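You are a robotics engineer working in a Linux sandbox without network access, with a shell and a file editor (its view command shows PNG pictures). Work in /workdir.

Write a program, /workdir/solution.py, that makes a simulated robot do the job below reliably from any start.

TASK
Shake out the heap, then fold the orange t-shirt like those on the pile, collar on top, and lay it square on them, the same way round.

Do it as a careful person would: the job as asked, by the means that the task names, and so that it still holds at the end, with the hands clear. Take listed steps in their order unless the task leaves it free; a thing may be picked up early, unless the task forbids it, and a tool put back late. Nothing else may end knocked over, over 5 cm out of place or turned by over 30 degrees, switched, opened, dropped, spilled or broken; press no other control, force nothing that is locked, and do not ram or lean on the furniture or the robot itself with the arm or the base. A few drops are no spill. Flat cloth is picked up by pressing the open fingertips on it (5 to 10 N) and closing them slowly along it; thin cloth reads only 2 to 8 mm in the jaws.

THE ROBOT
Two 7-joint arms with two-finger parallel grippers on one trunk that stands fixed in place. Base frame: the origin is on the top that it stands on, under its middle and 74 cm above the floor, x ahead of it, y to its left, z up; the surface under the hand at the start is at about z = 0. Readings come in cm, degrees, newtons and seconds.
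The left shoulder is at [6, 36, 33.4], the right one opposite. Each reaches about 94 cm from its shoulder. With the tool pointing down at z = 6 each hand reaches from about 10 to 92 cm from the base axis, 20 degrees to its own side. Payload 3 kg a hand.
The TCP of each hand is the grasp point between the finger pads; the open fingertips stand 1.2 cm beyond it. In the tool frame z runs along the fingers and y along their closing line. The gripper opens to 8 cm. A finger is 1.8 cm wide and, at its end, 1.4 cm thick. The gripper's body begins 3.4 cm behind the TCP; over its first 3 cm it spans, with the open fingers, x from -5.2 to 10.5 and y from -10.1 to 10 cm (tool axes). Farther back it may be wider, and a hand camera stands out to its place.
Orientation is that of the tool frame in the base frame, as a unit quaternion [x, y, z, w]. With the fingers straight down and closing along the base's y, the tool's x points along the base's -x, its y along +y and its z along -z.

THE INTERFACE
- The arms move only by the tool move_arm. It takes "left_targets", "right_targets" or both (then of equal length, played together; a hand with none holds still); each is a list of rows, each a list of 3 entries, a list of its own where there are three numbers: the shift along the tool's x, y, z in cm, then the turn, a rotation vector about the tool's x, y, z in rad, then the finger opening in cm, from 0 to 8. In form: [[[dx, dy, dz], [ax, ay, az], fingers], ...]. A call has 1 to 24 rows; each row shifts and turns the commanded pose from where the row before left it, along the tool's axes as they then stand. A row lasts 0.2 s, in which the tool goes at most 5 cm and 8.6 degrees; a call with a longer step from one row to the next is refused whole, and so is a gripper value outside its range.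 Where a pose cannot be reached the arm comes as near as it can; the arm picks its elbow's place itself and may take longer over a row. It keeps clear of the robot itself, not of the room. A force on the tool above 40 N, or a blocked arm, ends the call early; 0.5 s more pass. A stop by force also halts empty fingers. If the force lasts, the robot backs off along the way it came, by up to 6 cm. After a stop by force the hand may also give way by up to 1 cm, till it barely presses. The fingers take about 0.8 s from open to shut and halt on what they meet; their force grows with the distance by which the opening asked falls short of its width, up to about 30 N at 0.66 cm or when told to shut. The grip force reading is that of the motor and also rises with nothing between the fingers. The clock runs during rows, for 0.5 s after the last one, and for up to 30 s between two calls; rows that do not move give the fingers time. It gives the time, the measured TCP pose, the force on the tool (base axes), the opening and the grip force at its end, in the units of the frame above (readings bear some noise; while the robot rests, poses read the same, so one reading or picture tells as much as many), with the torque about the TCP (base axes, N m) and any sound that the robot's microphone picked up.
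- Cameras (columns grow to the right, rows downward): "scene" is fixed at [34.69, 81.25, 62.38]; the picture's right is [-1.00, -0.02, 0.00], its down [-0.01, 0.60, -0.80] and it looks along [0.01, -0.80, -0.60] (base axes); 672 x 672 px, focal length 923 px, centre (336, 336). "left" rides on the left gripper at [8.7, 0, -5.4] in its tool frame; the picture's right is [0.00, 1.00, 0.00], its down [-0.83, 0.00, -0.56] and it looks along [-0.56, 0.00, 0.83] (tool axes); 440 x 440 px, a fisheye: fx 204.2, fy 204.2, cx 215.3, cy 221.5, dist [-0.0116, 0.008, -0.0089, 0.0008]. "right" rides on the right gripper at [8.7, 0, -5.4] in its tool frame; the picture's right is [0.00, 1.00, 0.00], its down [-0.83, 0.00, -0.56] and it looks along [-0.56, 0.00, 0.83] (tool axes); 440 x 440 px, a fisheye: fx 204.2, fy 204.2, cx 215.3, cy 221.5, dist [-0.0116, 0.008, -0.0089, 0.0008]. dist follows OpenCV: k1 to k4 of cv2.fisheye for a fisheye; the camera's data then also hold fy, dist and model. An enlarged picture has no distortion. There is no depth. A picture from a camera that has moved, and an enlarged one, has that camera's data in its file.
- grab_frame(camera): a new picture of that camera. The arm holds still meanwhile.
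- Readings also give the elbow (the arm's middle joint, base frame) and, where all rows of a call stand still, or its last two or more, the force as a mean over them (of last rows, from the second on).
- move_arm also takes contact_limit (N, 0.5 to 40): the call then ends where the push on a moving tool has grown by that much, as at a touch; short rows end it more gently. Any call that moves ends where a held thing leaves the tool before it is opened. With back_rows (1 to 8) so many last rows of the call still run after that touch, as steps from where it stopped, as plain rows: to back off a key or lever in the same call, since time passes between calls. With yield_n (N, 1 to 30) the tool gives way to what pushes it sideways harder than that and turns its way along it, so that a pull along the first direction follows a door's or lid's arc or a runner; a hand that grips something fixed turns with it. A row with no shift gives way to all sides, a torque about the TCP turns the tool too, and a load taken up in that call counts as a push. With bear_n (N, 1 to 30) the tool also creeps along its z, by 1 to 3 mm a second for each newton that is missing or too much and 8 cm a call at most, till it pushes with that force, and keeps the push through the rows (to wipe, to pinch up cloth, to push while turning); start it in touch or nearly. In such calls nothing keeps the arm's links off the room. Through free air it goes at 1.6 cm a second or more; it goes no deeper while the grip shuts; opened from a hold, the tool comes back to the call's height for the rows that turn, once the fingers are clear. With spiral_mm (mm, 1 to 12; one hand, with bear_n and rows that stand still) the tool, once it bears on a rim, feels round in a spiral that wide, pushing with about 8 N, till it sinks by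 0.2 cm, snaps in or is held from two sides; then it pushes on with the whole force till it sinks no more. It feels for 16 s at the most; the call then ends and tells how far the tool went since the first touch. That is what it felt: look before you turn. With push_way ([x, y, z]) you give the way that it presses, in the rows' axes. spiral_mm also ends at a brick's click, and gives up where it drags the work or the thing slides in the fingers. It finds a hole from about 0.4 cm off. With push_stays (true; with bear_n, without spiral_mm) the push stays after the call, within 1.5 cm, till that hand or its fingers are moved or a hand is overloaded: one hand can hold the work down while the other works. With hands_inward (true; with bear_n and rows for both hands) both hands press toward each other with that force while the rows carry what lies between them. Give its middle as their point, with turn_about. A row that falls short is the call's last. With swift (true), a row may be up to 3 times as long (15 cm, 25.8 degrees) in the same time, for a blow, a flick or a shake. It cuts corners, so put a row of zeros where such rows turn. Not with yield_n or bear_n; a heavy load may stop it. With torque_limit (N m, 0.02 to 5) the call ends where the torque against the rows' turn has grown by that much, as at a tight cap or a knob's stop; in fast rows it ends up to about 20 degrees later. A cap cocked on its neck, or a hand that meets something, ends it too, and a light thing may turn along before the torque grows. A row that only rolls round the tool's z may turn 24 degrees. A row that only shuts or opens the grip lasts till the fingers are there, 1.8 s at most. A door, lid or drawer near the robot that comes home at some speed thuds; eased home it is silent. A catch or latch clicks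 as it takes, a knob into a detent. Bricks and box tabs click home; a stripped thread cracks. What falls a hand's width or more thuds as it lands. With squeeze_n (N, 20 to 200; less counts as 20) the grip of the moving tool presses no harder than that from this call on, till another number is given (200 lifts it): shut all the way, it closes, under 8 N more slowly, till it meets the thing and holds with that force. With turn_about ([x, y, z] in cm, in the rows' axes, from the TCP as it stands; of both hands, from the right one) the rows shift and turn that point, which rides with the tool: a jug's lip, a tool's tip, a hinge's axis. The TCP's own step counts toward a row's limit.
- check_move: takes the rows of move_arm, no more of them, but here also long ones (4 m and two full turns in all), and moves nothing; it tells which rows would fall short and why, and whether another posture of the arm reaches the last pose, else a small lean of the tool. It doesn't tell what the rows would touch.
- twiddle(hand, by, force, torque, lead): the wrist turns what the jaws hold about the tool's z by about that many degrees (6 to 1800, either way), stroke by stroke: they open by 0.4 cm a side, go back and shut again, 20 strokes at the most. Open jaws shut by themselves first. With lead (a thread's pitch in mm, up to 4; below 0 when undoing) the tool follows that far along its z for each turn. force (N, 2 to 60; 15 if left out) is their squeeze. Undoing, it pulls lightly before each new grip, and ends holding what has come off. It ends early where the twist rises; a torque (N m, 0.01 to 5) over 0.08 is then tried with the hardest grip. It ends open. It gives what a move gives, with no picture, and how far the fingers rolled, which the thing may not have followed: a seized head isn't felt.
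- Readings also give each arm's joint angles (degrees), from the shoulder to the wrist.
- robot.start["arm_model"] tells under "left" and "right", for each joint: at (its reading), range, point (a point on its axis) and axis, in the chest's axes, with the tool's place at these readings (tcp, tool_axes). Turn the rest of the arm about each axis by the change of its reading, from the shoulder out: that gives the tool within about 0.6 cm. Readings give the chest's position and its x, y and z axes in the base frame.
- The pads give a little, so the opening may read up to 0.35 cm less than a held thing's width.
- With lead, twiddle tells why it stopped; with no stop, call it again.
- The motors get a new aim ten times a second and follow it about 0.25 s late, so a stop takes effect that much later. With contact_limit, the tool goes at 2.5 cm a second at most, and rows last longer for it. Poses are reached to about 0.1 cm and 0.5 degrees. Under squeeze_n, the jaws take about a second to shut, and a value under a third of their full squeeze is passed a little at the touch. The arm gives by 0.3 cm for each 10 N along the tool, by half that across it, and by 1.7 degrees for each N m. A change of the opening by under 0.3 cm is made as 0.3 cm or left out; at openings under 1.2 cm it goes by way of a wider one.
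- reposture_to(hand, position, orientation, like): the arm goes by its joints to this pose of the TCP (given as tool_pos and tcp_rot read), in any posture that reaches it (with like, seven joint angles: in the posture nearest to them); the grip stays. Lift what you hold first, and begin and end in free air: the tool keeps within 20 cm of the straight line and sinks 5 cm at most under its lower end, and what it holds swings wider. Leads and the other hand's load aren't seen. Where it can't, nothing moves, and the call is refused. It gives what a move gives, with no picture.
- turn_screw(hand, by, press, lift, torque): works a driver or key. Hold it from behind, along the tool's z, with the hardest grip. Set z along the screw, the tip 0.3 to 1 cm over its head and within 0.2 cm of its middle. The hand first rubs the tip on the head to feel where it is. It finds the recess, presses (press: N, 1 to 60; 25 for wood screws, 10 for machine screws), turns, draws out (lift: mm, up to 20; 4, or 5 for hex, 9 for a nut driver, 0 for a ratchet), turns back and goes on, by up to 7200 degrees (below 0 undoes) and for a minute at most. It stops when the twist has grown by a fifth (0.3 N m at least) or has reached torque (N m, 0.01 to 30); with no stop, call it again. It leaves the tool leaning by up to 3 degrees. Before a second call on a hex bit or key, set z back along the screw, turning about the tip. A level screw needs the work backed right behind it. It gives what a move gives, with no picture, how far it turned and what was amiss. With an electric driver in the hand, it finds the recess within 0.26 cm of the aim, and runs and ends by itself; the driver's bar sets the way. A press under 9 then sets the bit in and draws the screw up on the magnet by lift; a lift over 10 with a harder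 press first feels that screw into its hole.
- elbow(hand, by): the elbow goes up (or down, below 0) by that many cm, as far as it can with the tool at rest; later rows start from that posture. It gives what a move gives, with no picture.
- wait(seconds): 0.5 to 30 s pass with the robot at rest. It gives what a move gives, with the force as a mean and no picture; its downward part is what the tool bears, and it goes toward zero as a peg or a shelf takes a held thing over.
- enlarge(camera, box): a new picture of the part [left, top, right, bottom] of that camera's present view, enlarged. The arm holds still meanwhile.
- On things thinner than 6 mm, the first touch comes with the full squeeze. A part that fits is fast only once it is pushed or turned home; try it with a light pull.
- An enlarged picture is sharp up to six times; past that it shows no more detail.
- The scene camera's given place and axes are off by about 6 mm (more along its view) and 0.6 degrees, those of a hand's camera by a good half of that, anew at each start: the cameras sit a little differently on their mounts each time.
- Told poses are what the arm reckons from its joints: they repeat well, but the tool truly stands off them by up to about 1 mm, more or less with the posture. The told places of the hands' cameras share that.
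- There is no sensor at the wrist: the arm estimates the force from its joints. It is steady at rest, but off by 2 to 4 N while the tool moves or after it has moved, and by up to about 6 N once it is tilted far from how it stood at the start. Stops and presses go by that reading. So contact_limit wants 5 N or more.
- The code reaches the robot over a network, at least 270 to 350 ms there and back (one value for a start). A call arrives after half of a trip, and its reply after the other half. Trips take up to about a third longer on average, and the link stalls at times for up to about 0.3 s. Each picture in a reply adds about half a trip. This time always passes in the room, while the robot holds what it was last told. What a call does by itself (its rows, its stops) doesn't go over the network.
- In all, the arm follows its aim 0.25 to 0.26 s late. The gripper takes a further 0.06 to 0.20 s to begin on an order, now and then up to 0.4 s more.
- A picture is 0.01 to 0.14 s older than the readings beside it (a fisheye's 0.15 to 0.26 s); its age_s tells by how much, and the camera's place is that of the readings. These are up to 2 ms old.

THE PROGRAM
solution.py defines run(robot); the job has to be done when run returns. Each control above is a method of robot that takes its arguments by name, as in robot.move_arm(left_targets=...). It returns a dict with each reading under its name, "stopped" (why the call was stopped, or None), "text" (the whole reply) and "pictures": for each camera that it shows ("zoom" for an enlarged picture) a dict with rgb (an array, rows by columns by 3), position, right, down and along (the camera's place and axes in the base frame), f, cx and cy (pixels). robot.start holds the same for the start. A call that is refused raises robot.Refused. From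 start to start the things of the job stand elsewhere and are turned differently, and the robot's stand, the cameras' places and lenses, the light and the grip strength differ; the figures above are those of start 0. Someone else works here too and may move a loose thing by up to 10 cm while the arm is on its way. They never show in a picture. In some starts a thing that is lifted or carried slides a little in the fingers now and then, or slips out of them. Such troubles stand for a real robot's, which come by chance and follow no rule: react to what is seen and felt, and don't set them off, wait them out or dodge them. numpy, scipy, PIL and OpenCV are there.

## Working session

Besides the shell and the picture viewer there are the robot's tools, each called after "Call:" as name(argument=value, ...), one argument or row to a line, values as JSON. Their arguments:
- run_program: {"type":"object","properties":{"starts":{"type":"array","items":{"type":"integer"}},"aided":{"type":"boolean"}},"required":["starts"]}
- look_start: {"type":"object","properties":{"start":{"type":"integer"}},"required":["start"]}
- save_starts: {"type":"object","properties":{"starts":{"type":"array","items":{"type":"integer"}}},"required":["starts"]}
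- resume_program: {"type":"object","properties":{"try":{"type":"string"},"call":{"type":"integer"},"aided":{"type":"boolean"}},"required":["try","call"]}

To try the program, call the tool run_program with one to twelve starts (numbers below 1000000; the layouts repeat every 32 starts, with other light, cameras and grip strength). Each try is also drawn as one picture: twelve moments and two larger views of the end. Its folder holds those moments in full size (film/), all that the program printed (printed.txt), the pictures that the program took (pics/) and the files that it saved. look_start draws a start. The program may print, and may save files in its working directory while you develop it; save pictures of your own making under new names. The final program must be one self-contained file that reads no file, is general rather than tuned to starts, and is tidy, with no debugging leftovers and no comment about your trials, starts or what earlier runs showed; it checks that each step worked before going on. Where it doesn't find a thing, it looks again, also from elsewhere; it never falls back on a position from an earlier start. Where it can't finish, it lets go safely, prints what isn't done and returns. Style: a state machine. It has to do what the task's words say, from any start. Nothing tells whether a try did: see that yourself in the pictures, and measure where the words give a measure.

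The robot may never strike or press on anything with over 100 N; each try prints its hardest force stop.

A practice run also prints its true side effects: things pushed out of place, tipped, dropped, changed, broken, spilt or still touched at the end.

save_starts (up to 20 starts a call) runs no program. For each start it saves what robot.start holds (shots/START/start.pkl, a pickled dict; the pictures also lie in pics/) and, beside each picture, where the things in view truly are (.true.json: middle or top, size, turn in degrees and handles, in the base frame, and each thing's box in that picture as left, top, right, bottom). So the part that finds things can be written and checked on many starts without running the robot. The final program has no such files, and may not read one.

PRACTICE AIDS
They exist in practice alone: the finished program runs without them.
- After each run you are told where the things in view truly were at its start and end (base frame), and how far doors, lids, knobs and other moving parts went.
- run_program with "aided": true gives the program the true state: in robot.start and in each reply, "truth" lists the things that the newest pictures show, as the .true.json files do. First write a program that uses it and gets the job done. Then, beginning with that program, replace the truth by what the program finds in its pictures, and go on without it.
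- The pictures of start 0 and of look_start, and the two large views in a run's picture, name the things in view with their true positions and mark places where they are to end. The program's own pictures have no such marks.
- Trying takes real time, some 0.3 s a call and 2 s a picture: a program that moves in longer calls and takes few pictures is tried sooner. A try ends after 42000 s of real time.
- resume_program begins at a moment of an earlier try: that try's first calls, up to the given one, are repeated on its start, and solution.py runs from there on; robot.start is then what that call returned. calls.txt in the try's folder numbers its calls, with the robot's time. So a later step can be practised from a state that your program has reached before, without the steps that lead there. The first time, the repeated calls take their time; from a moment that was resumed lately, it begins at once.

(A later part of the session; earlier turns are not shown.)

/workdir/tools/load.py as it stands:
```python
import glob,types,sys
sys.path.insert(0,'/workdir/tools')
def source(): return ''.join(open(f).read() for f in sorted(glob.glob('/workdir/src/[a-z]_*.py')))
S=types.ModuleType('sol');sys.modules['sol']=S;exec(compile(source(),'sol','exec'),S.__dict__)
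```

```bash
cd /workdir; sed -n 280,312p src/d_task.py; cat tools/mock.py; cat tools/hooks.py; cat tools/build.py
```

```text
            return "shake_open"
        return self.start_afresh(far_ends(shirt)[0])

    def hang(self):
        """Lifts the shirt by one corner, shakes it, and draws it out along the table."""
        x, end = min(38.0, self.room.wall - 14), max(-18.0, self.pile_edge(24, 48) + 6)
        corners = flaps(self.shirt)
        if self.handle is not None:
            corners.sort(key=lambda flap: np.linalg.norm(flap[0] - self.handle))
        plans, drawbacks = [], []
        for rank, (corner, along, inward) in enumerate(corners[:3]):
            grip = corner + 2.3 * along + 1.3 * inward
            height = PRESS_HEIGHT + PILE_HEIGHT * self.room.pile.covers(grip)
            above = np.maximum(grip + 8 * unit(self.shirt.centre - corner), [32, -100])
            turn = wrapped(90 - bearing(self.shirt.centre - corner))
            for hand, share in product(HANDS, (1, 0)):
                for yaws in turns_of({hand: closing_along(along)}):
                    first, last = yaws[hand], yaws[hand] + share * turn
                    plans.append([{hand: Aim(at(grip, height), first, 3.0, tuple(-15 * inward), exact=True)},
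                                  {hand: Aim(at(grip, 22), first, 0.0)}, {hand: Aim(at(above, 55), last, 0.0)},
                                  {hand: Aim(vec(x, end + 36, 57), last, 0.0)}, {hand: Aim(vec(x, end, 3), last, 0.0)}])
                    drawbacks.append(30 * rank + 6 * (1 - share))
        plan = self.easiest(plans, drawbacks)
        hanging, drawn_out = plan[-2:]
        self.take(plan)
        self.history, self.handle = [], None
        self.carry(plan[1:-1])
        self.shake()
        self.carry([{h: aim.to(aim.place + [0, 2, -12]) for h, aim in hanging.items()},
                    {h: aim.to(aim.place + [0, 2, 6]) for h, aim in drawn_out.items()}, drawn_out])
        self.let_go(drawn_out)
        self.shirt_near = vec(x, end + 22)
        return "inspect"
from load import S;from data import *;from layouts import WALL
import numpy as np,cv2,sys,time
from scipy.spatial.transform import Rotation as Rot
np.set_printoptions(precision=1,suppress=True,linewidth=200)
D=survey()
LEFT={**{i:55 for i in range(32)},4:60,8:60,10:60,21:60,7:65,14:65,18:65,30:65,16:70}
HALF=[(0,.8),(3,.55),(5,0),(6,.7),(13.5,4.3),(23.5,10.5),(19.5,18.3),(15.6,17)]
def flat(L,l=None,r=None):
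    side=lambda w:[(v,u) for u,v in HALF]+[(L,15.6)] if w is None else [(v,u) for u,v in HALF[:4]]+[(2.2,w),(L,w)]
    return np.array(side(l)+[(v,-u) for v,u in side(r)[::-1]])
PULL=True
class Mock:
    class Refused(Exception): pass
    def __init__(m,s):
        m.start=start(s);m.s=s;m.r={k:v for k,v in m.start.items() if k not in('pictures','arm_model')};m.rows=0;m.calls=0;m.log=[]
        m.tc={h:S.PlanView(m.start['pictures'][h],0,(22,48,-10,50)).table_colour for h in S.HANDS}
        v=S.PlanView(D[s][1],4,(10,WALL[s]-1,LEFT[s]-132,0),m.tc['right']);m.pile=v.blobs(v.teal(),200)[0].outline
        v=S.PlanView(D[s][1],8,(10,WALL[s]-1,LEFT[s]-132,0),m.tc['right']);m.pot=v.blobs(v.orange(),50)[0].outline
        t=thing(D[s][0],'orange');t0=thing(D[0][3],'orange');v=S.PlanView(D[0][3],.6,(20,64,10,54),S.PlanView(start(0)['pictures']['left'],0,(22,48,-10,50)).table_colour)
        o=v.blobs(v.orange(),100)[0].outline-t0['centre'][:2];a=np.radians(S.bearing(np.subtract(t['neck'],t['centre']))-S.bearing(np.subtract(t0['neck'],t0['centre'])))
        m.shirt=o@np.array([[np.cos(a),np.sin(a)],[-np.sin(a),np.cos(a)]])+t['centre'][:2];m.z=.6;m.print=False
    def move_arm(m,left_targets=None,right_targets=None,**k):
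        if m.job.trail: m.trail=list(m.job.trail)
        m.calls+=1;m.rows+=len(left_targets or right_targets);r=dict(m.r);f=3 if k.get('swift') else 1
        for h,rows in(('left',left_targets),('right',right_targets)):
            if not rows: continue
            assert len(rows)<=24
            p=np.array(r[h+'_tool_pos']);R=Rot.from_quat(r[h+'_tcp_rot'])
            for d,a,g in rows:
                assert np.linalg.norm(d)<=5*f and np.degrees(np.linalg.norm(a))<=8.6*f and 0<=g<=8,(d,a,g)
                p=p+R.apply(d);R=R*Rot.from_rotvec(a)
                if g>.35 and r[h+'_finger_gap']<.35: m.rel[h]=p.copy();m.log.append((m.job.state,'rel',h,p,R))
                r[h+'_finger_gap']=max(g,.3)
            if 'bear_n' in k: m.log.append((m.job.state,'pin',h,p,R))
            r[h+'_tool_pos']=p.tolist();r[h+'_tcp_rot']=R.as_quat().tolist();r[h+'_elbow']=[0,0,99]
        r['stopped']=None;m.r=r
        if m.rel: m.script();m.rel={}
        return r
    rel={}
    def script(m):
        st=m.job.state;c=np.mean(list(m.rel.values()),0)[:2]
        if st=='hang': m.shirt=c+np.array([(0,-2),(6,15),(6,32),(0,44),(-4,36),(-7,20)])
        if st=='shake_open':
            x=m.trail[-3]['left'].place[0]+2.5;L=min(31,c[0]+4-x);m.shirt=np.array([x+L,c[1]])+np.array([(0,23),(3,22),(7,15.6),(L,15.6),(L,-15.6),(7,-15.6),(3,-22),(0,-23)])*[-1,1]
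        if st=='turn_over':
            x=m.trail[3]['left'].place[0];m.L=min(43,(c[0]-x+41.5)/2+2);m.o=np.array([x,c[1]]);m.shirt=m.o+flat(m.L)*[1,1];m.print=False;m.w={}
            if PULL: m.shirt[:,1]=np.clip(m.shirt[:,1],c[1]-19.7,c[1]+19.7)
        if st=='pull_sleeve': m.shirt=m.o+flat(m.L);m.shirt[:,1]=np.maximum(m.shirt[:,1],m.o[1]-(19.7 if m.job.side=='left' else 99))
        if st=='fold_side': m.w[m.job.side]=8.3;m.shirt=m.o+flat(m.L,m.w.get('left'),m.w.get('right'))
        if st=='fold_hem': m.shirt=m.o+flat(22.4,8.5,8.5)
        if st=='stack': m.shirt=m.pile;m.z=5.7;m.print=True
    def elbow(m,**k): return m.r
    def reposture_to(m,**k): return m.r
    def wait(m,**k): return m.r
    def render(m,h):
        cam=m.job.arms.camera(h);u,v=np.meshgrid(np.arange(440.),np.arange(440.));x=(u-cam['cx'])/cam['f'];y=(v-cam['cy'])/cam['fy'];d=np.hypot(x,y)+1e-9;th=d*(1+.0116*d*d)
        ray=(np.sin(th)*x/d)[...,None]*cam['right']+(np.sin(th)*y/d)[...,None]*cam['down']+np.cos(th)[...,None]*cam['along']
        hit=lambda z:cam['position'][:2]+ray[...,:2]*((z-cam['position'][2])/np.minimum(ray[...,2],-1e-3))[...,None]
        P=hit(0);im=np.ones((440,440,3));im[(P[...,0]>WALL[m.s])|(P[...,1]>LEFT[m.s])|(P[...,1]<LEFT[m.s]-133)]=(1.52,1.23,1)
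        for poly,z,c in((m.pile,4,(1.1,1.33,1.15)),(m.pot,8,(1.3,.65,.4)),(m.shirt,m.z,(1.9,.95,.55))):
            T=cv2.fillPoly(np.zeros((1000,2000),'u1'),[((poly+[0,100])[:,::-1]*10).round().astype('i4')],1);Q=hit(z)
            im[cv2.remap(T,((Q[...,1]+100)*10).astype('f4'),(Q[...,0]*10).astype('f4'),0)>0]=c
        if m.print: im[np.linalg.norm(hit(0)-m.shirt.mean(0),axis=-1)<2]=(2,1.8,.5)
        return dict(cam,rgb=np.clip(im*m.tc[h],0,255).astype('u1'))
    def grab_frame(m,camera): m.calls+=1;return {'pictures':{camera:m.render(camera)}}
    def enlarge(m,camera,box): m.calls+=1;return {'pictures':{'zoom':m.render(camera)}}
def go(s,verbose=False):
    m=Mock(s);t=time.process_time();m.job=job=S.Job(m);trail=[]
    for n in ('survey', 'inspect', 'hang', 'shake_open', 'turn_over', 'inspect_sides', 'pull_sleeve', 'fold_side', 'fold_hem', 'inspect_packet', 'stack', 'check', 'recover', 'give_up'):
        if not hasattr(job,n): continue
        def w(n=n,f=getattr(job,n)):
            job.state=n;trail.append(n[:6])
            if n=='recover' or len(trail)>26: raise KeyError
            return f()
        setattr(job,n,w)
    try: job.run()
    except KeyError: pass
    print(s,'wall',WALL[s],trail[-2:],len(trail),'top %.0f,%.0f L %.0f'%(*getattr(m,'o',(0,0)),getattr(m,'L',0)),'rows',m.rows,'calls',m.calls,'cpu %.0f'%(time.process_time()-t),'|',*['%s.%s.%s(%d,%d)'%(st[-4:],k,h[0],*l) for st,k,h,p,R in m.log for z in[-R.as_matrix()[:,2]] for l in[np.round(S.unit(z[:2])*np.degrees(np.arccos(min(z[2],1))))] if np.linalg.norm(l)>22])
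    if verbose:
        for st,k,h,p,R in m.log: M=R.as_matrix();print('   ',st,k,h,p,'cam dir',M[:2,0],'lean',S.unit(-M[:2,2])*np.degrees(np.arccos(min(-M[2,2],1))))
if __name__=='__main__':
    ss=[int(a) for a in sys.argv[1:]] or range(32)
    for s in ss: go(s,len(ss)==1)


# ======== dev hooks
import pickle, os, re, sys, time, copy
np.set_printoptions(precision=1, suppress=True, linewidth=200)
CFG = __CFG__
START = int(re.search(r'start(\d+)', os.getcwd()).group(1))
class Spy:
    def __init__(s, robot, n):
        s.r = robot; s.start = robot.start; s.Refused = robot.Refused; s.n = n; s.pics = []; s.tag = ''; s.t = 0; s.truth = None
    def __getattr__(s, name):
        def call(**kw):
            s.n += 1
            r = getattr(s.r, name)(**kw)
            s.t = r.get('time_s', s.t)
            for k, p in r.get('pictures', {}).items():
                s.truth = r.get('truth'); s.pics.append(dict(p, tag=s.tag, truth=s.truth, call=s.n, cam=kw.get('camera'), zoom=k == 'zoom'))
            if 'left_tool_pos' in r:
                extra = [k for k in r if 'short' in k or 'reach' in k or 'clear' in k or 'sound' in k or 'heard' in k]
                f = lambda v: ','.join('%.1f' % x for x in v)
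                A = getattr(s, 'arms', None)
                open('log.txt', 'a').write(f"{s.n} {s.tag} {name} t={s.t} n={len(kw.get('left_targets') or kw.get('right_targets') or [])} " + ' '.join(
                    f"{h[0].upper()}({f(r[h+'_tool_pos'])}) g{r[h+'_finger_gap']} Fz{r[h+'_contact_force'][2]} J({','.join('%.0f'%x for x in r[h+'_joint angles'][:6])})" for h in HANDS)
                    + f" {r['stopped'] or ''} {[(k, r[k]) for k in extra] or ''}\n")
            return r
        return call
def say(*a):
    open('notes.txt', 'a').write(' '.join(str(x) for x in a) + '\n')
def shirt_truth(spy):
    for t in spy.truth or []:
        if t['name'].startswith('orange'): return t
class Stop(Exception): pass
def run(robot):
    res = CFG.get('resume')
    if res:
        d = pickle.load(open(f'/workdir/runs/{res[0]}/state{res[1]}.pkl', 'rb'))
        spy = Spy(robot, res[1]); now = robot.start; spy.start = d.pop('start'); job = Job(spy)
        first = d.pop('state'); job.arms.readings = d.pop('readings'); job.arms.aims = d.pop('aims'); job.room.__dict__.update(d.pop('room')); job.__dict__.update(thaw(d))
        job.room.pile = thaw(job.room.pile); job.arms.aims = thaw(job.arms.aims); first = CFG.get('first', first)
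    else:
        spy = Spy(robot, 0); job = Job(spy); first = None
    t0 = time.time(); trail = []
    def wrap(name):
        inner = getattr(job, name)
        def state():
            spy.tag = name
            d = {k: freeze(v) for k, v in job.__dict__.items() if k not in ('arms', 'room') and not callable(v)}
            d.update(start=spy.start, state=name, readings=job.arms.readings, aims=freeze(job.arms.aims), room=freeze(job.room.__dict__))
            pickle.dump(d, open(f'state{spy.n}.pkl', 'wb'))
            trail.append(f'{name}@{spy.n}')
            say('==', name, 'call', spy.n, 't', spy.t, 'real %.0f' % (time.time() - t0))
            if name in CFG.get('stop', ()) or sum(t.startswith(name + '@') for t in trail) > CFG.get('limit', {}).get(name, 99) or time.time() - t0 > CFG.get('real', 1e9): raise Stop
            try: return inner()
            except Trouble as e: say('   TROUBLE', e); raise
            finally:
                pickle.dump(spy.pics, open('pics.pkl', 'wb'))
                for k in ('ends', 'hem', 'spread', 'packet'):
                    if getattr(job, k, None) is not None and repr(getattr(job, k)) != seen.get(k): seen[k] = repr(getattr(job, k)); say('  ', k, re.sub(r'(\.\d\d)\d+', r'\1', seen[k]).replace('array', '').replace('np.float64', ''))
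                t = shirt_truth(spy)
                if name == 'inspect_sides': say('   cuffs', [np.array(job.cuff(h)) for h in HANDS], 'over', [{k: np.array(v) for k, v in job.overhangs(h).items()} for h in HANDS])
                if name in ('inspect_packet', 'check') and job.packet: say('   excess %.1f' % job.packet.excess(job.shirt.outline), 'off', job.room.pile.local(job.packet.centre), 'turn %.1f' % (bearing(job.packet.forward) - bearing(job.room.pile.forward)), 'pile %.1f %.1f' % (job.room.pile.length, job.room.pile.width))
                if t: say('   open', t['lies_open'], 'top', t['top_z'])
        setattr(job, name, state)
    seen = {}
    for name in STATES: wrap(name)
    if 'setup' in globals(): setup(job, spy)
    try: job.run(first) if first else job.run()
    except Stop: pass
    print(' '.join(trail), 't', spy.t, 'real %.0f' % (time.time() - t0))
def freeze(v):
    if isinstance(v, dict): return {k: freeze(x) for k, x in v.items()}
    if type(v).__name__ == 'PlanView': return ('obj', 'PlanView', dict(origin=v.origin))
    if type(v).__name__ == 'Shape': return ('obj', 'Shape', freeze({k: (x.astype('f4') if k == 'depths' else x) for k, x in v.__dict__.items() if k not in ('mask',)}))
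    if type(v).__name__ in ( 'Box', 'Aim', 'Hem', 'Spread'): return ('obj', type(v).__name__, freeze(v.__dict__))
    if isinstance(v, list): return [freeze(x) for x in v]
    return v
def thaw(v):
    if isinstance(v, dict): return {k: thaw(x) for k, x in v.items()}
    if isinstance(v, list): return [thaw(x) for x in v]
    if isinstance(v, tuple) and len(v) == 3 and isinstance(v[0], str) and v[0] == 'obj':
        o = object.__new__(globals()[v[1]]); o.__dict__.update(thaw(v[2])); return o
    return v
STATES = ['survey', 'inspect', 'hang', 'shake_open', 'turn_over', 'inspect_sides', 'pull_sleeve', 'fold_side', 'fold_hem', 'inspect_packet', 'stack', 'check', 'recover', 'give_up']
import glob,sys
# build.py final | build.py "dict(stop=[..],resume=('013_start0',24))" [extra.py]
src=''.join(open(f).read() for f in sorted(glob.glob('/workdir/src/[a-z]_*.py')))
if sys.argv[1]!='final':
    src+=open('/workdir/tools/hooks.py').read().replace('__CFG__',sys.argv[1])
    for f in sys.argv[2:]: src+=open(f).read()
open('/workdir/solution.py','w').write(src);compile(src,'s','exec');print(len(src.split('\n')),'lines')
```

```bash
cd /workdir; cat tools/rows.py; cat tools/final.py; cat tools/t_inspect.py; ls runs/021_start54 runs | head -80
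```

```text
# rows.py RUN [starts...] : one row of plan views (zoom pics) per start -> viz/a.png
import sys,glob,re,pickle,numpy as np,cv2
sys.path.insert(0,'/workdir/tools')
from geo import *
run=sys.argv[1]; starts=[int(a) for a in sys.argv[2:] if a.isdigit()]
opt=dict(a.split('=') for a in sys.argv[2:] if '=' in a)
s=float(opt.get('s',3.2)); tags=opt.get('tags','').split(',') if 'tags' in opt else None
x0,x1,y0,y1=[int(v) for v in opt.get('box','5,75,-35,50').split(',')]
z=float(opt.get('z',0.6)); per=int(opt.get('per',7))
dirs=sorted(glob.glob(f'/workdir/runs/{run}_start*'),key=lambda d:int(d.split('start')[1]))
rows=[]
for d in dirs:
    st=int(d.split('start')[1])
    if starts and st not in starts: continue
    try: P=pickle.load(open(d+'/pics.pkl','rb'))
    except Exception: continue
    ims=[]
    for k,p in enumerate(P):
        last=k+1==len(P) or P[k+1]['call']!=p['call']+1
        if not (p['zoom'] or (last and p['tag']!='survey' and opt.get('all'))): continue
        if tags and p['tag'] not in tags: continue
        im=grid(top(p,z,x0,x1,y0,y1,s),x0,x1,y0,y1,s) if opt.get('grid','1')=='1' else top(p,z,x0,x1,y0,y1,s)
        cv2.putText(im,f"{st} {p['tag']}@{p['call']}",(3,im.shape[0]-6),0,0.5,(255,255,255),1)
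        ims.append(im)
    ims=ims[int(opt.get('skip',0)):]
    if opt.get('flow'): rows+=ims
    elif ims: rows.append(ims[-per:] if opt.get('tail') else ims[:per])
if opt.get('flow'): rows=[rows[i:i+per] for i in range(0,len(rows),per)]
n=max(map(len,rows)); blank=np.zeros_like(rows[0][0])
out=np.vstack([np.hstack(r+[blank]*(n-len(r))) for r in rows])
cv2.imwrite('/workdir/viz/a.png',out[...,::-1]);print(out.shape)
# final.py RUN.. : last look at the pile, redrawn from above, with the pile's true outline (white), +-2.5 (grey) and true corners
import sys,glob,pickle,numpy as np,cv2
sys.path.insert(0,'/workdir/tools')
from geo import *
opt=dict(a.split('=') for a in sys.argv[1:] if '=' in a); s=float(opt.get('s',14)); per=int(opt.get('per',4)); z=float(opt.get('z',6.0))
ims=[]
for run in [a for a in sys.argv[1:] if '=' not in a]:
  for d in sorted(glob.glob(f'/workdir/runs/{run}*'),key=lambda d:int(d.split('start')[1])):
    try: P=[p for p in pickle.load(open(d+'/pics.pkl','rb')) if p['tag'] in('check','adjust') and p['cam']=='right']
    except Exception: continue
    P=[p for p in P if p['zoom']] or P
    for p in (P if opt.get('all') else P[-1:]):
        import data
        st=int(d.split('start')[1]); T=data.thing(p,'teal') or data.pile(st%32); O=data.thing(p,'orange')
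        c=np.array(T['centre'][:2]); a=np.radians(T['yaw']+90); f=np.array([np.cos(a),np.sin(a)]); l=np.array([-f[1],f[0]])
        u=16-np.arange(int(32*s))/s; v=15-np.arange(int(30*s))/s; U,V=np.meshgrid(u,v,indexing='ij')
        X=c+U[...,None]*f+V[...,None]*l
        uu,vv=project(p,np.dstack([X,np.full_like(U,z)])); im=cv2.remap(p['rgb'],uu.astype('f4'),vv.astype('f4'),cv2.INTER_LINEAR)
        px=lambda a,b:(int((15-b)*s),int((16-a)*s))
        for g,col in((0,(255,255,255)),(2.5,(140,140,140)),(-2.5,(140,140,140))):
            cv2.rectangle(im,px(11.45+g,9.45+g),px(-11.45-g,-9.45-g),col,1)
        if O:
            for k,q in enumerate(O['own_corners']+[O['neck']]):
                r=np.array(q[:2])-c; cv2.circle(im,px(r@f,r@l),3,(0,255,255),-1); cv2.putText(im,'HHSSN'[k]+'%.1f'%q[2],px(r@f,r@l),0,.4,(0,255,255),1)
        cv2.putText(im,d.split('/')[-1]+f"@{p['call']}"+(f" top {O['top_z']}" if O else ''),(3,im.shape[0]-6),0,.5,(255,255,0),1); ims.append(im)
while len(ims)>per and len(ims)%per: ims.append(0*ims[0])
out=np.vstack([np.hstack(ims[i:i+per]) for i in range(0,len(ims),per)])
cv2.imwrite('/workdir/viz/a.png',out[...,::-1]);print(out.shape)
# replays the look decisions on stored zoom pictures of a run
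from load import S; import sys,glob,pickle,re,numpy as np
np.set_printoptions(precision=1,suppress=True,linewidth=200)
for d in sorted(glob.glob(f'/workdir/runs/{sys.argv[1]}_start*'),key=lambda d:int(d.split('start')[1])):
    st=pickle.load(open(sorted(glob.glob(d+'/state*.pkl'),key=lambda f:int(re.search(r'state(\d+)',f).group(1)))[2],'rb'))
    room=st['room']
    for p in pickle.load(open(d+'/pics.pkl','rb'))[4:]:
        if not p['zoom'] or p['tag']!='inspect': continue
        v=S.PlanView(p,.6,(2,room['wall']-.5,-50,room['left']),st['table_colours'][p['cam']]); sh=v.blobs(v.orange()|v.yellow(),60)[0]
        hem=next((h for h in S.find_hems(sh) if h.error<5),None)
        g=S.Spread(hem.middle,-hem.up) if hem else S.Spread(sh.centre,S.vec(1,0))
        sp=S.fit_spread(sh,g,dict.fromkeys(S.HANDS,15.6))
        print(d[-7:],p['call'],'area %.0f'%sh.area,'hem',hem and (hem.up,round(hem.error,1)),'spread',sp.top,'%.1f L%.1f mis %.2f'%(S.bearing(sp.down),sp.length,sp.misfit),'next',S.next_ends(sh).ravel(),'far',S.far_ends(sh).ravel())
runs:
002_start1
004_start0
005_start0
006_start0
007_start0
007_start16
007_start29
007_start6
008_start1
008_start10
008_start11
008_start12
008_start13
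008_start2
008_start3
008_start4
008_start5
008_start7
008_start8
008_start9
009_start0
010_start0
011_start0
011_start14
011_start15
011_start16
011_start17
011_start18
011_start19
011_start20
011_start21
011_start6
012_start22
012_start23
012_start24
012_start25
012_start26
012_start27
012_start28
012_start29
012_start30
012_start31
013_start0
013_start1
013_start14
013_start16
013_start17
013_start19
013_start22
013_start27
013_start3
013_start4
013_start6
013_start7
014_start22
015_start22
016_start22
017_start22
018_start22
019_start22
020_start22
021_start32
021_start35
021_start38
021_start39
021_start41
021_start43
021_start46
021_start48
021_start50
021_start54
021_start61
021_start62
022_start107
022_start139
022_start171
022_start203
022_start235
022_start267
```

```bash
cd /workdir; python3 tools/rows.py 021 s=3.2 per=7 box=5,75,-30,45 grid=0
```

```text
(2688, 1680, 3)
```

View /workdir/viz/a.png

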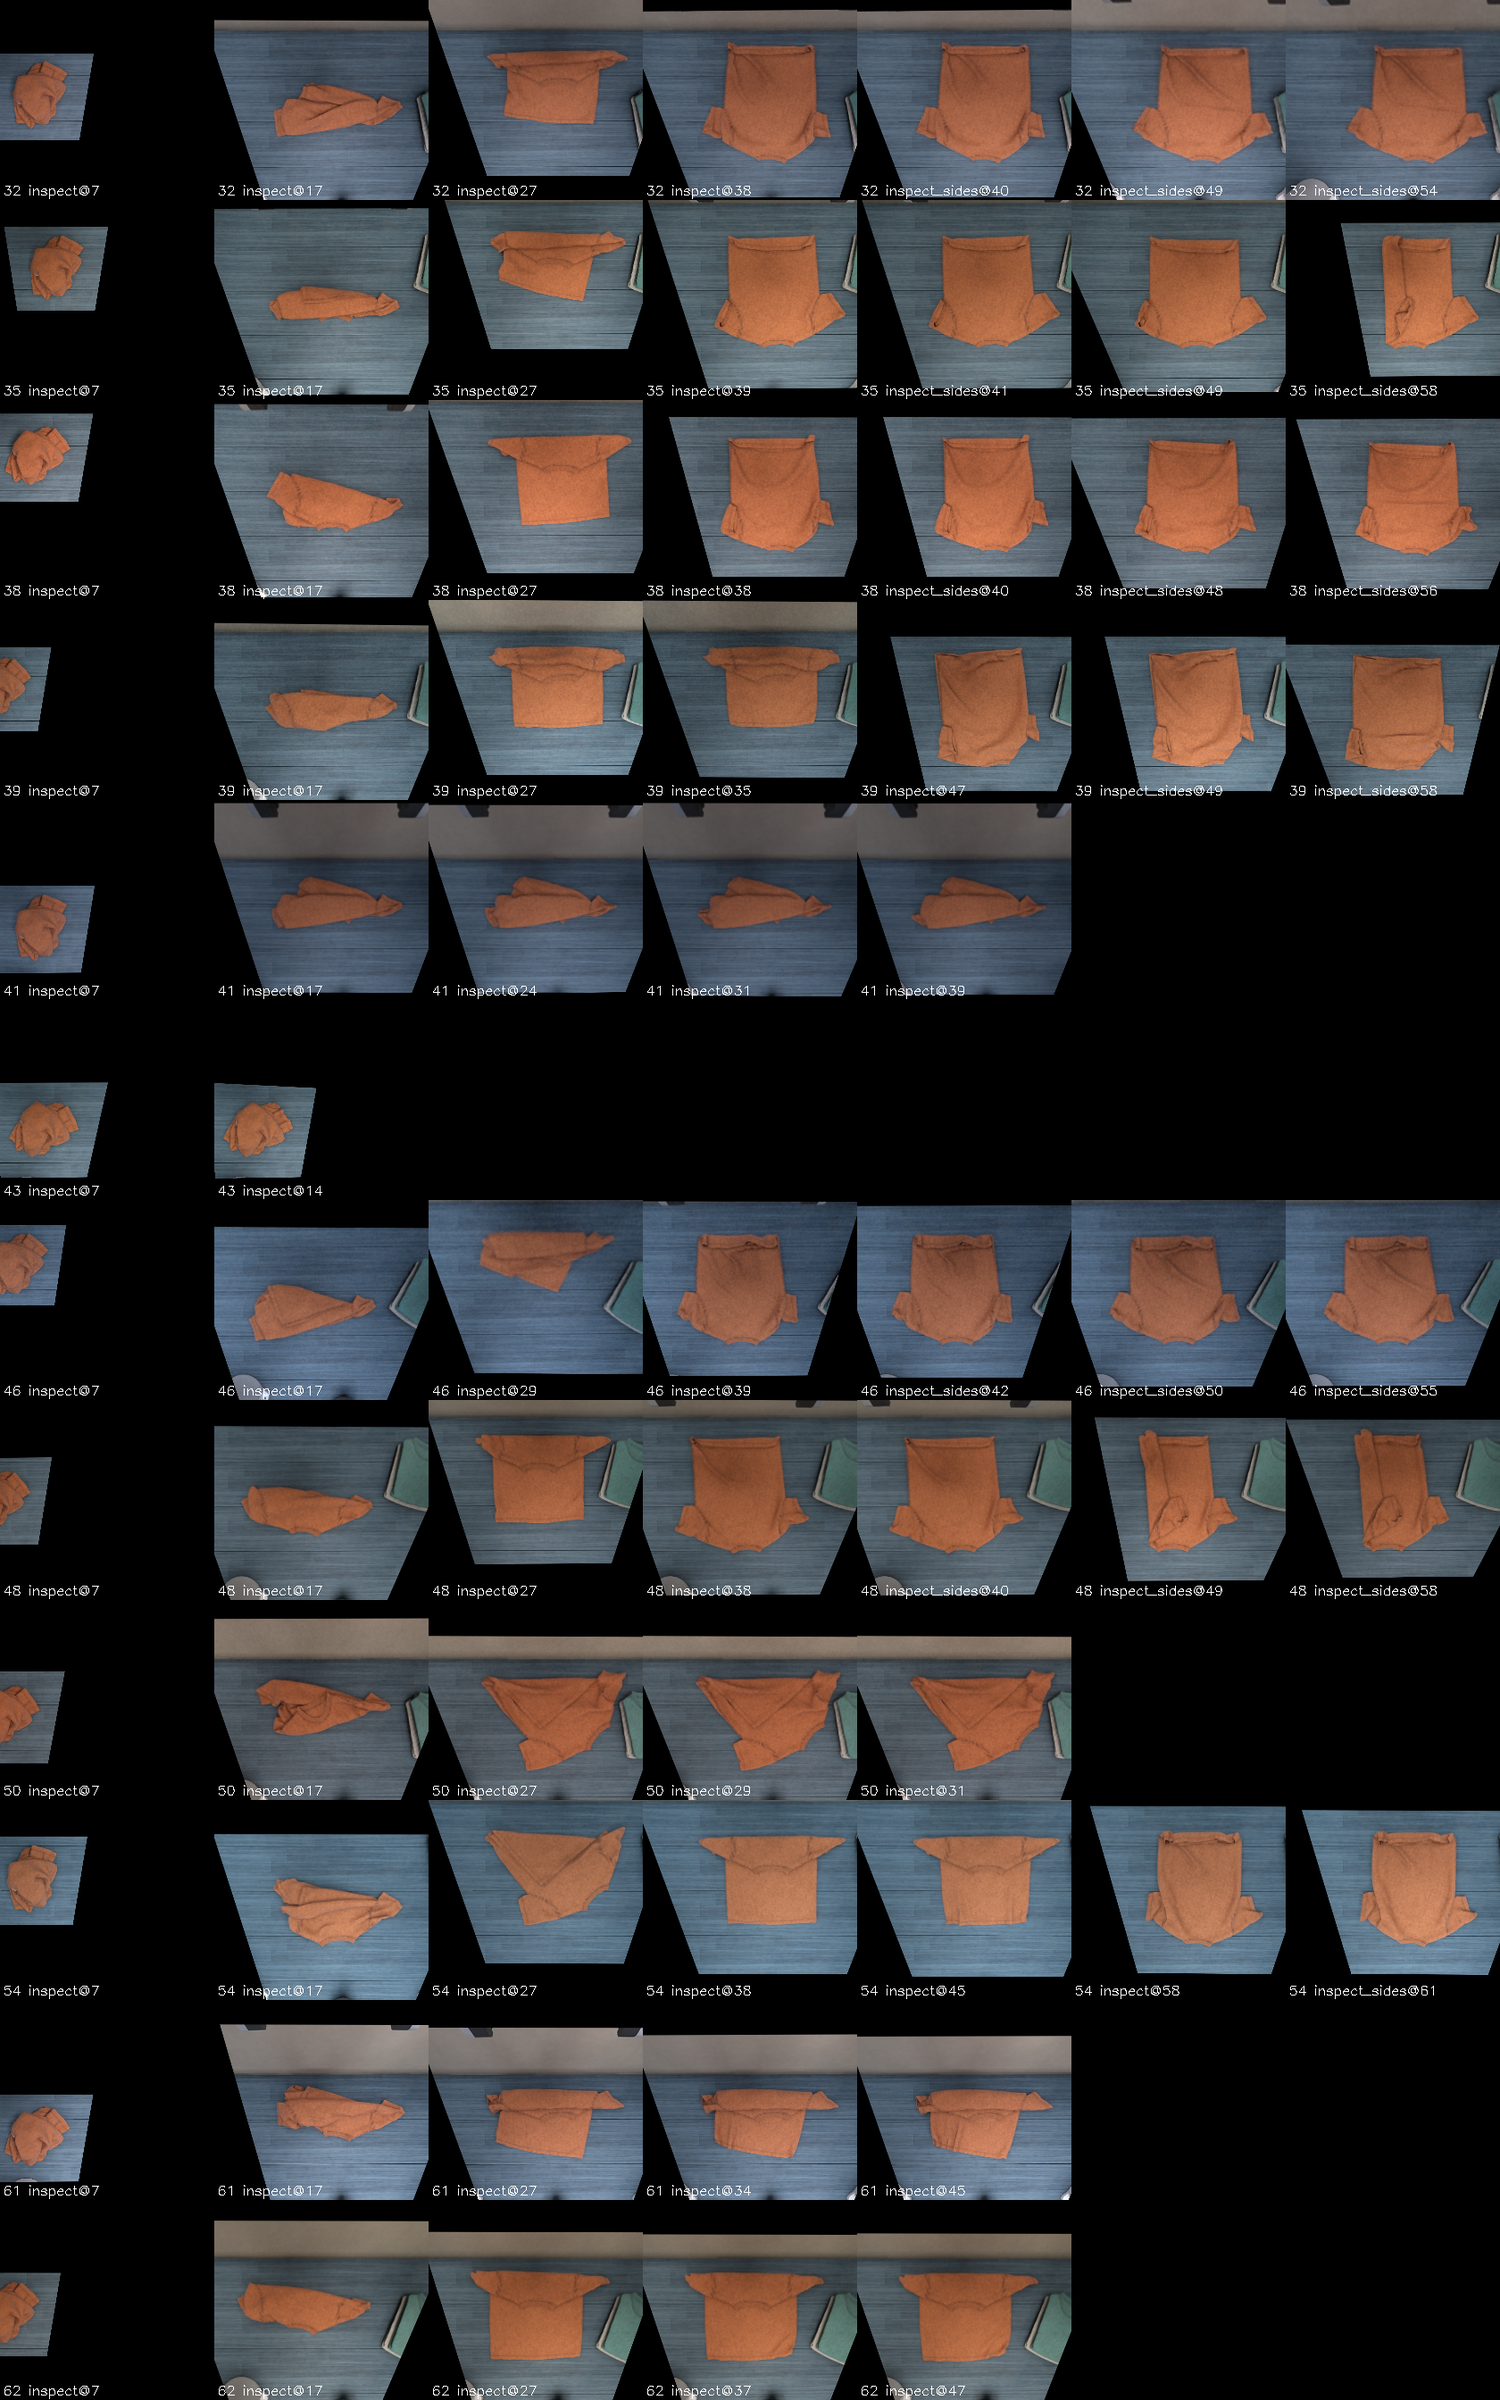

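```bash
cd /workdir; for s in 32 35 38 39 46 48 54; do echo == $s; grep " turn_over " runs/021_start$s/log.txt | sed 's/ J([^)]*)//g' | tail -9 | cut -c1-150; grep -A3 "== inspect " runs/021_start$s/notes.txt | grep spread | tail -1; done; python3 tools/rows.py 021 32 35 38 39 46 48 54 s=9 per=4 box=10,65,-22,32 grid=1 tags=inspect tail=1 flow=1 skip=3
```

```text
== 32
28 turn_over move_arm t=69.3 n=9 L(35.9,16.9,13.0) g3.49 Fz-0.4 R(33.3,-11.2,12.9) g3.49 Fz0.6  
29 turn_over move_arm t=71.4 n=3 L(35.9,16.8,2.2) g3.49 Fz0.6 R(33.4,-10.9,2.3) g3.49 Fz0.4  
30 turn_over move_arm t=74.6 n=12 L(35.5,15.2,1.6) g0.42 Fz4.6 R(33.4,-9.4,1.6) g0.45 Fz8.8  
31 turn_over move_arm t=79.0 n=13 L(32.2,13.1,53.7) g0.42 Fz0.8 R(31.9,-11.8,53.6) g0.42 Fz-0.3  
32 turn_over move_arm t=82.1 n=8 L(32.0,13.4,54.0) g0.42 Fz1.2 R(32.1,-11.9,54.0) g0.42 Fz-0.1  
33 turn_over move_arm t=84.7 n=9 L(16.0,13.4,44.9) g0.42 Fz-0.3 R(16.0,-12.0,45.1) g0.42 Fz-0.3  
34 turn_over move_arm t=89.2 n=18 L(56.6,13.3,2.7) g0.42 Fz0.1 R(56.5,-11.9,2.5) g0.42 Fz0.1  
35 turn_over move_arm t=92.0 n=9 L(56.4,15.4,12.7) g3.01 Fz0.4 R(56.5,-13.9,12.6) g3.01 Fz0.2  
   spread Spread(top=([18.8,  0.1]), down=([1., 0.]), length=40.02, misfit=0.58)
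== 35
28 turn_over move_arm t=77.1 n=23 L(48.2,19.0,12.9) g3.51 Fz0.4 R(41.0,-7.8,12.9) g3.51 Fz0.5  
29 turn_over move_arm t=78.7 n=3 L(47.9,19.0,2.3) g3.51 Fz-1.1 R(41.2,-7.8,2.3) g3.51 Fz0.8  
30 turn_over move_arm t=81.9 n=12 L(48.7,17.5,1.6) g0.29 Fz9.5 R(42.5,-7.0,1.5) g0.29 Fz8.4  
31 turn_over move_arm t=86.3 n=14 L(32.0,13.0,53.7) g0.26 Fz1.2 R(32.2,-12.8,53.8) g0.29 Fz-0.1  
32 turn_over move_arm t=88.7 n=8 L(32.0,13.0,54.0) g0.26 Fz-1.0 R(32.0,-12.9,54.0) g0.29 Fz-0.7  
33 turn_over move_arm t=91.9 n=8 L(20.0,12.9,45.0) g0.26 Fz0.0 R(19.9,-13.1,45.0) g0.29 Fz-0.2  
34 turn_over move_arm t=96.4 n=18 L(60.5,13.1,2.5) g0.26 Fz-1.0 R(60.7,-12.9,2.7) g0.29 Fz1.3  
35 turn_over move_arm t=99.2 n=9 L(60.5,15.0,12.7) g2.96 Fz-0.1 R(60.5,-15.0,12.6) g2.99 Fz-0.6  
   spread Spread(top=([23.9, -1.9]), down=([1. , 0.1]), length=37.98, misfit=0.21)
== 38
28 turn_over move_arm t=82.5 n=23 L(32.5,11.2,13.0) g3.51 Fz1.0 R(35.5,-16.9,13.1) g3.48 Fz0.9  
29 turn_over move_arm t=83.9 n=3 L(32.5,11.2,2.3) g3.51 Fz0.8 R(35.4,-17.1,2.2) g3.48 Fz-0.4  
30 turn_over move_arm t=87.1 n=12 L(33.8,10.1,1.5) g0.3 Fz7.0 R(36.2,-15.6,1.7) g0.41 Fz10.3  
31 turn_over move_arm t=91.3 n=13 L(31.9,13.3,54.0) g0.3 Fz-1.8 R(31.9,-13.4,54.0) g0.41 Fz0.3  
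32 turn_over move_arm t=93.7 n=8 L(20.2,13.4,44.9) g0.3 Fz-0.4 R(20.1,-13.3,45.0) g0.41 Fz-0.4  
33 turn_over move_arm t=98.2 n=18 L(60.4,13.3,2.6) g0.3 Fz-0.7 R(60.5,-13.4,2.6) g0.44 Fz-0.5  
34 turn_over move_arm t=101.2 n=9 L(60.5,15.4,12.7) g3.0 Fz-0.7 R(60.4,-15.3,12.6) g3.03 Fz0.5  
   spread Spread(top=([22.2, -2.4]), down=([1. , 0.1]), length=39.50, misfit=0.82)
== 39
30 turn_over move_arm t=85.3 n=12 L(33.1,12.7,1.5) g0.23 Fz3.2 R(33.9,-13.1,1.6) g0.33 Fz10.9 stopped in row 12 (right hand): the force on the tool pa
36 turn_over move_arm t=99.2 n=13 L(41.1,6.6,25.5) g5.8 Fz-0.6 R(34.5,-21.4,25.6) g5.8 Fz1.2  
37 turn_over move_arm t=102.6 n=12 L(32.6,13.2,13.0) g3.5 Fz1.2 R(33.1,-13.6,13.1) g3.5 Fz1.1  
38 turn_over move_arm t=104.9 n=3 L(32.6,13.3,2.3) g3.5 Fz-1.1 R(33.1,-13.7,2.3) g3.5 Fz0.8  
39 turn_over move_arm t=108.2 n=12 L(33.8,12.1,1.7) g0.15 Fz0.8 R(34.2,-12.3,1.7) g0.4 Fz2.0  
40 turn_over move_arm t=112.9 n=13 L(32.0,16.0,53.8) g0.15 Fz-1.9 R(32.1,-9.0,53.8) g0.4 Fz-0.5  
41 turn_over move_arm t=115.6 n=9 L(16.2,16.1,45.1) g0.15 Fz-1.3 R(16.1,-9.1,45.1) g0.4 Fz0.1  
42 turn_over move_arm t=120.2 n=18 L(56.8,16.0,2.7) g0.15 Fz-0.4 R(56.4,-9.0,2.3) g0.4 Fz0.9  
43 turn_over move_arm t=123.1 n=9 L(56.6,18.1,12.6) g2.95 Fz-1.4 R(56.7,-11.1,12.7) g3.0 Fz-0.8  
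   spread Spread(top=([16.8, -1.7]), down=([1. , 0.1]), length=40.33, misfit=0.46)
== 46
30 turn_over move_arm t=77.9 n=9 L(53.4,25.5,13.0) g3.5 Fz0.5 R(45.0,0.9,13.2) g3.5 Fz-1.4  
31 turn_over move_arm t=80.1 n=3 L(53.3,25.4,2.4) g3.5 Fz0.8 R(44.9,0.9,2.3) g3.5 Fz-1.0  
32 turn_over move_arm t=83.4 n=12 L(52.9,23.9,1.6) g0.35 Fz4.1 R(45.6,2.4,1.5) g0.55 Fz9.4  
33 turn_over move_arm t=88.1 n=15 L(32.0,22.6,53.7) g0.35 Fz0.8 R(32.0,-0.7,53.7) g0.25 Fz-2.6  
34 turn_over move_arm t=90.6 n=8 L(19.9,22.6,45.0) g0.35 Fz0.5 R(20.0,-0.9,45.0) g0.28 Fz-0.8  
35 turn_over move_arm t=95.9 n=18 L(60.5,22.7,2.6) g0.35 Fz1.1 R(60.4,-0.7,2.5) g0.25 Fz1.8  
36 turn_over move_arm t=98.8 n=9 L(60.5,24.6,12.7) g2.95 Fz1.3 R(60.5,-2.8,12.6) g2.95 Fz-1.9  
   spread Spread(top=([24.7, 10.5]), down=([1., 0.]), length=38.01, misfit=1.08)
== 48
28 turn_over move_arm t=76.5 n=9 L(33.4,20.6,13.0) g3.52 Fz-0.7 R(34.5,-7.8,13.1) g3.54 Fz0.8  
29 turn_over move_arm t=78.1 n=3 L(33.4,20.4,2.4) g3.52 Fz1.7 R(34.5,-7.9,2.3) g3.54 Fz0.9  
30 turn_over move_arm t=81.5 n=12 L(34.5,19.2,1.7) g0.22 Fz6.1 R(35.8,-6.8,1.5) g0.33 Fz7.3  
31 turn_over move_arm t=85.3 n=13 L(31.9,25.7,53.8) g0.22 Fz0.7 R(32.2,-0.3,53.6) g0.33 Fz-1.0  
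32 turn_over move_arm t=87.7 n=8 L(32.0,25.9,54.0) g0.22 Fz-0.7 R(32.1,-0.8,54.0) g0.33 Fz0.3  
33 turn_over move_arm t=90.3 n=8 L(20.0,25.9,45.0) g0.22 Fz1.2 R(20.0,-0.8,44.9) g0.33 Fz1.8  
34 turn_over move_arm t=95.0 n=18 L(60.5,26.1,2.6) g0.22 Fz1.4 R(60.4,-0.7,2.6) g0.33 Fz0.0  
35 turn_over move_arm t=107.5 n=9 L(60.4,27.9,12.5) g3.04 Fz2.8 R(60.5,-2.8,12.6) g3.04 Fz-0.7  
   spread Spread(top=([22.,  9.]), down=([1. , 0.1]), length=39.71, misfit=0.35)
== 54
46 turn_over move_arm t=133.7 n=16 L(42.6,6.2,25.5) g5.6 Fz0.3 R(34.9,-20.8,25.5) g5.6 Fz0.4  
47 turn_over move_arm t=137.6 n=15 L(33.1,12.5,13.0) g3.5 Fz0.0 R(33.8,-12.6,12.9) g3.5 Fz-0.4  
48 turn_over move_arm t=139.1 n=3 L(33.1,12.5,2.3) g3.5 Fz-1.5 R(33.8,-12.6,2.3) g3.5 Fz-0.1  
49 turn_over move_arm t=142.5 n=12 L(33.0,10.9,1.6) g0.34 Fz19.7 R(33.6,-10.9,1.6) g0.34 Fz1.4  
50 turn_over move_arm t=147.5 n=14 L(32.1,11.2,54.0) g0.34 Fz-0.9 R(32.0,-11.2,54.0) g0.34 Fz-0.4  
51 turn_over move_arm t=150.0 n=8 L(32.0,11.2,54.0) g0.34 Fz-1.6 R(32.0,-11.2,54.0) g0.34 Fz-1.6  
52 turn_over move_arm t=152.5 n=8 L(20.1,11.3,45.0) g0.34 Fz-1.4 R(20.1,-11.2,44.9) g0.34 Fz0.0  
53 turn_over move_arm t=157.1 n=18 L(60.4,11.2,2.6) g0.34 Fz0.9 R(60.4,-11.3,2.4) g0.34 Fz-0.3  
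54 turn_over move_arm t=169.5 n=9 L(60.6,13.2,12.6) g3.05 Fz-0.6 R(60.5,-13.2,12.7) g3.02 Fz-0.9  
   spread Spread(top=([24.6, -0.7]), down=([1., 0.]), length=39.22, misfit=1.35)
(1485, 1944, 3)
```

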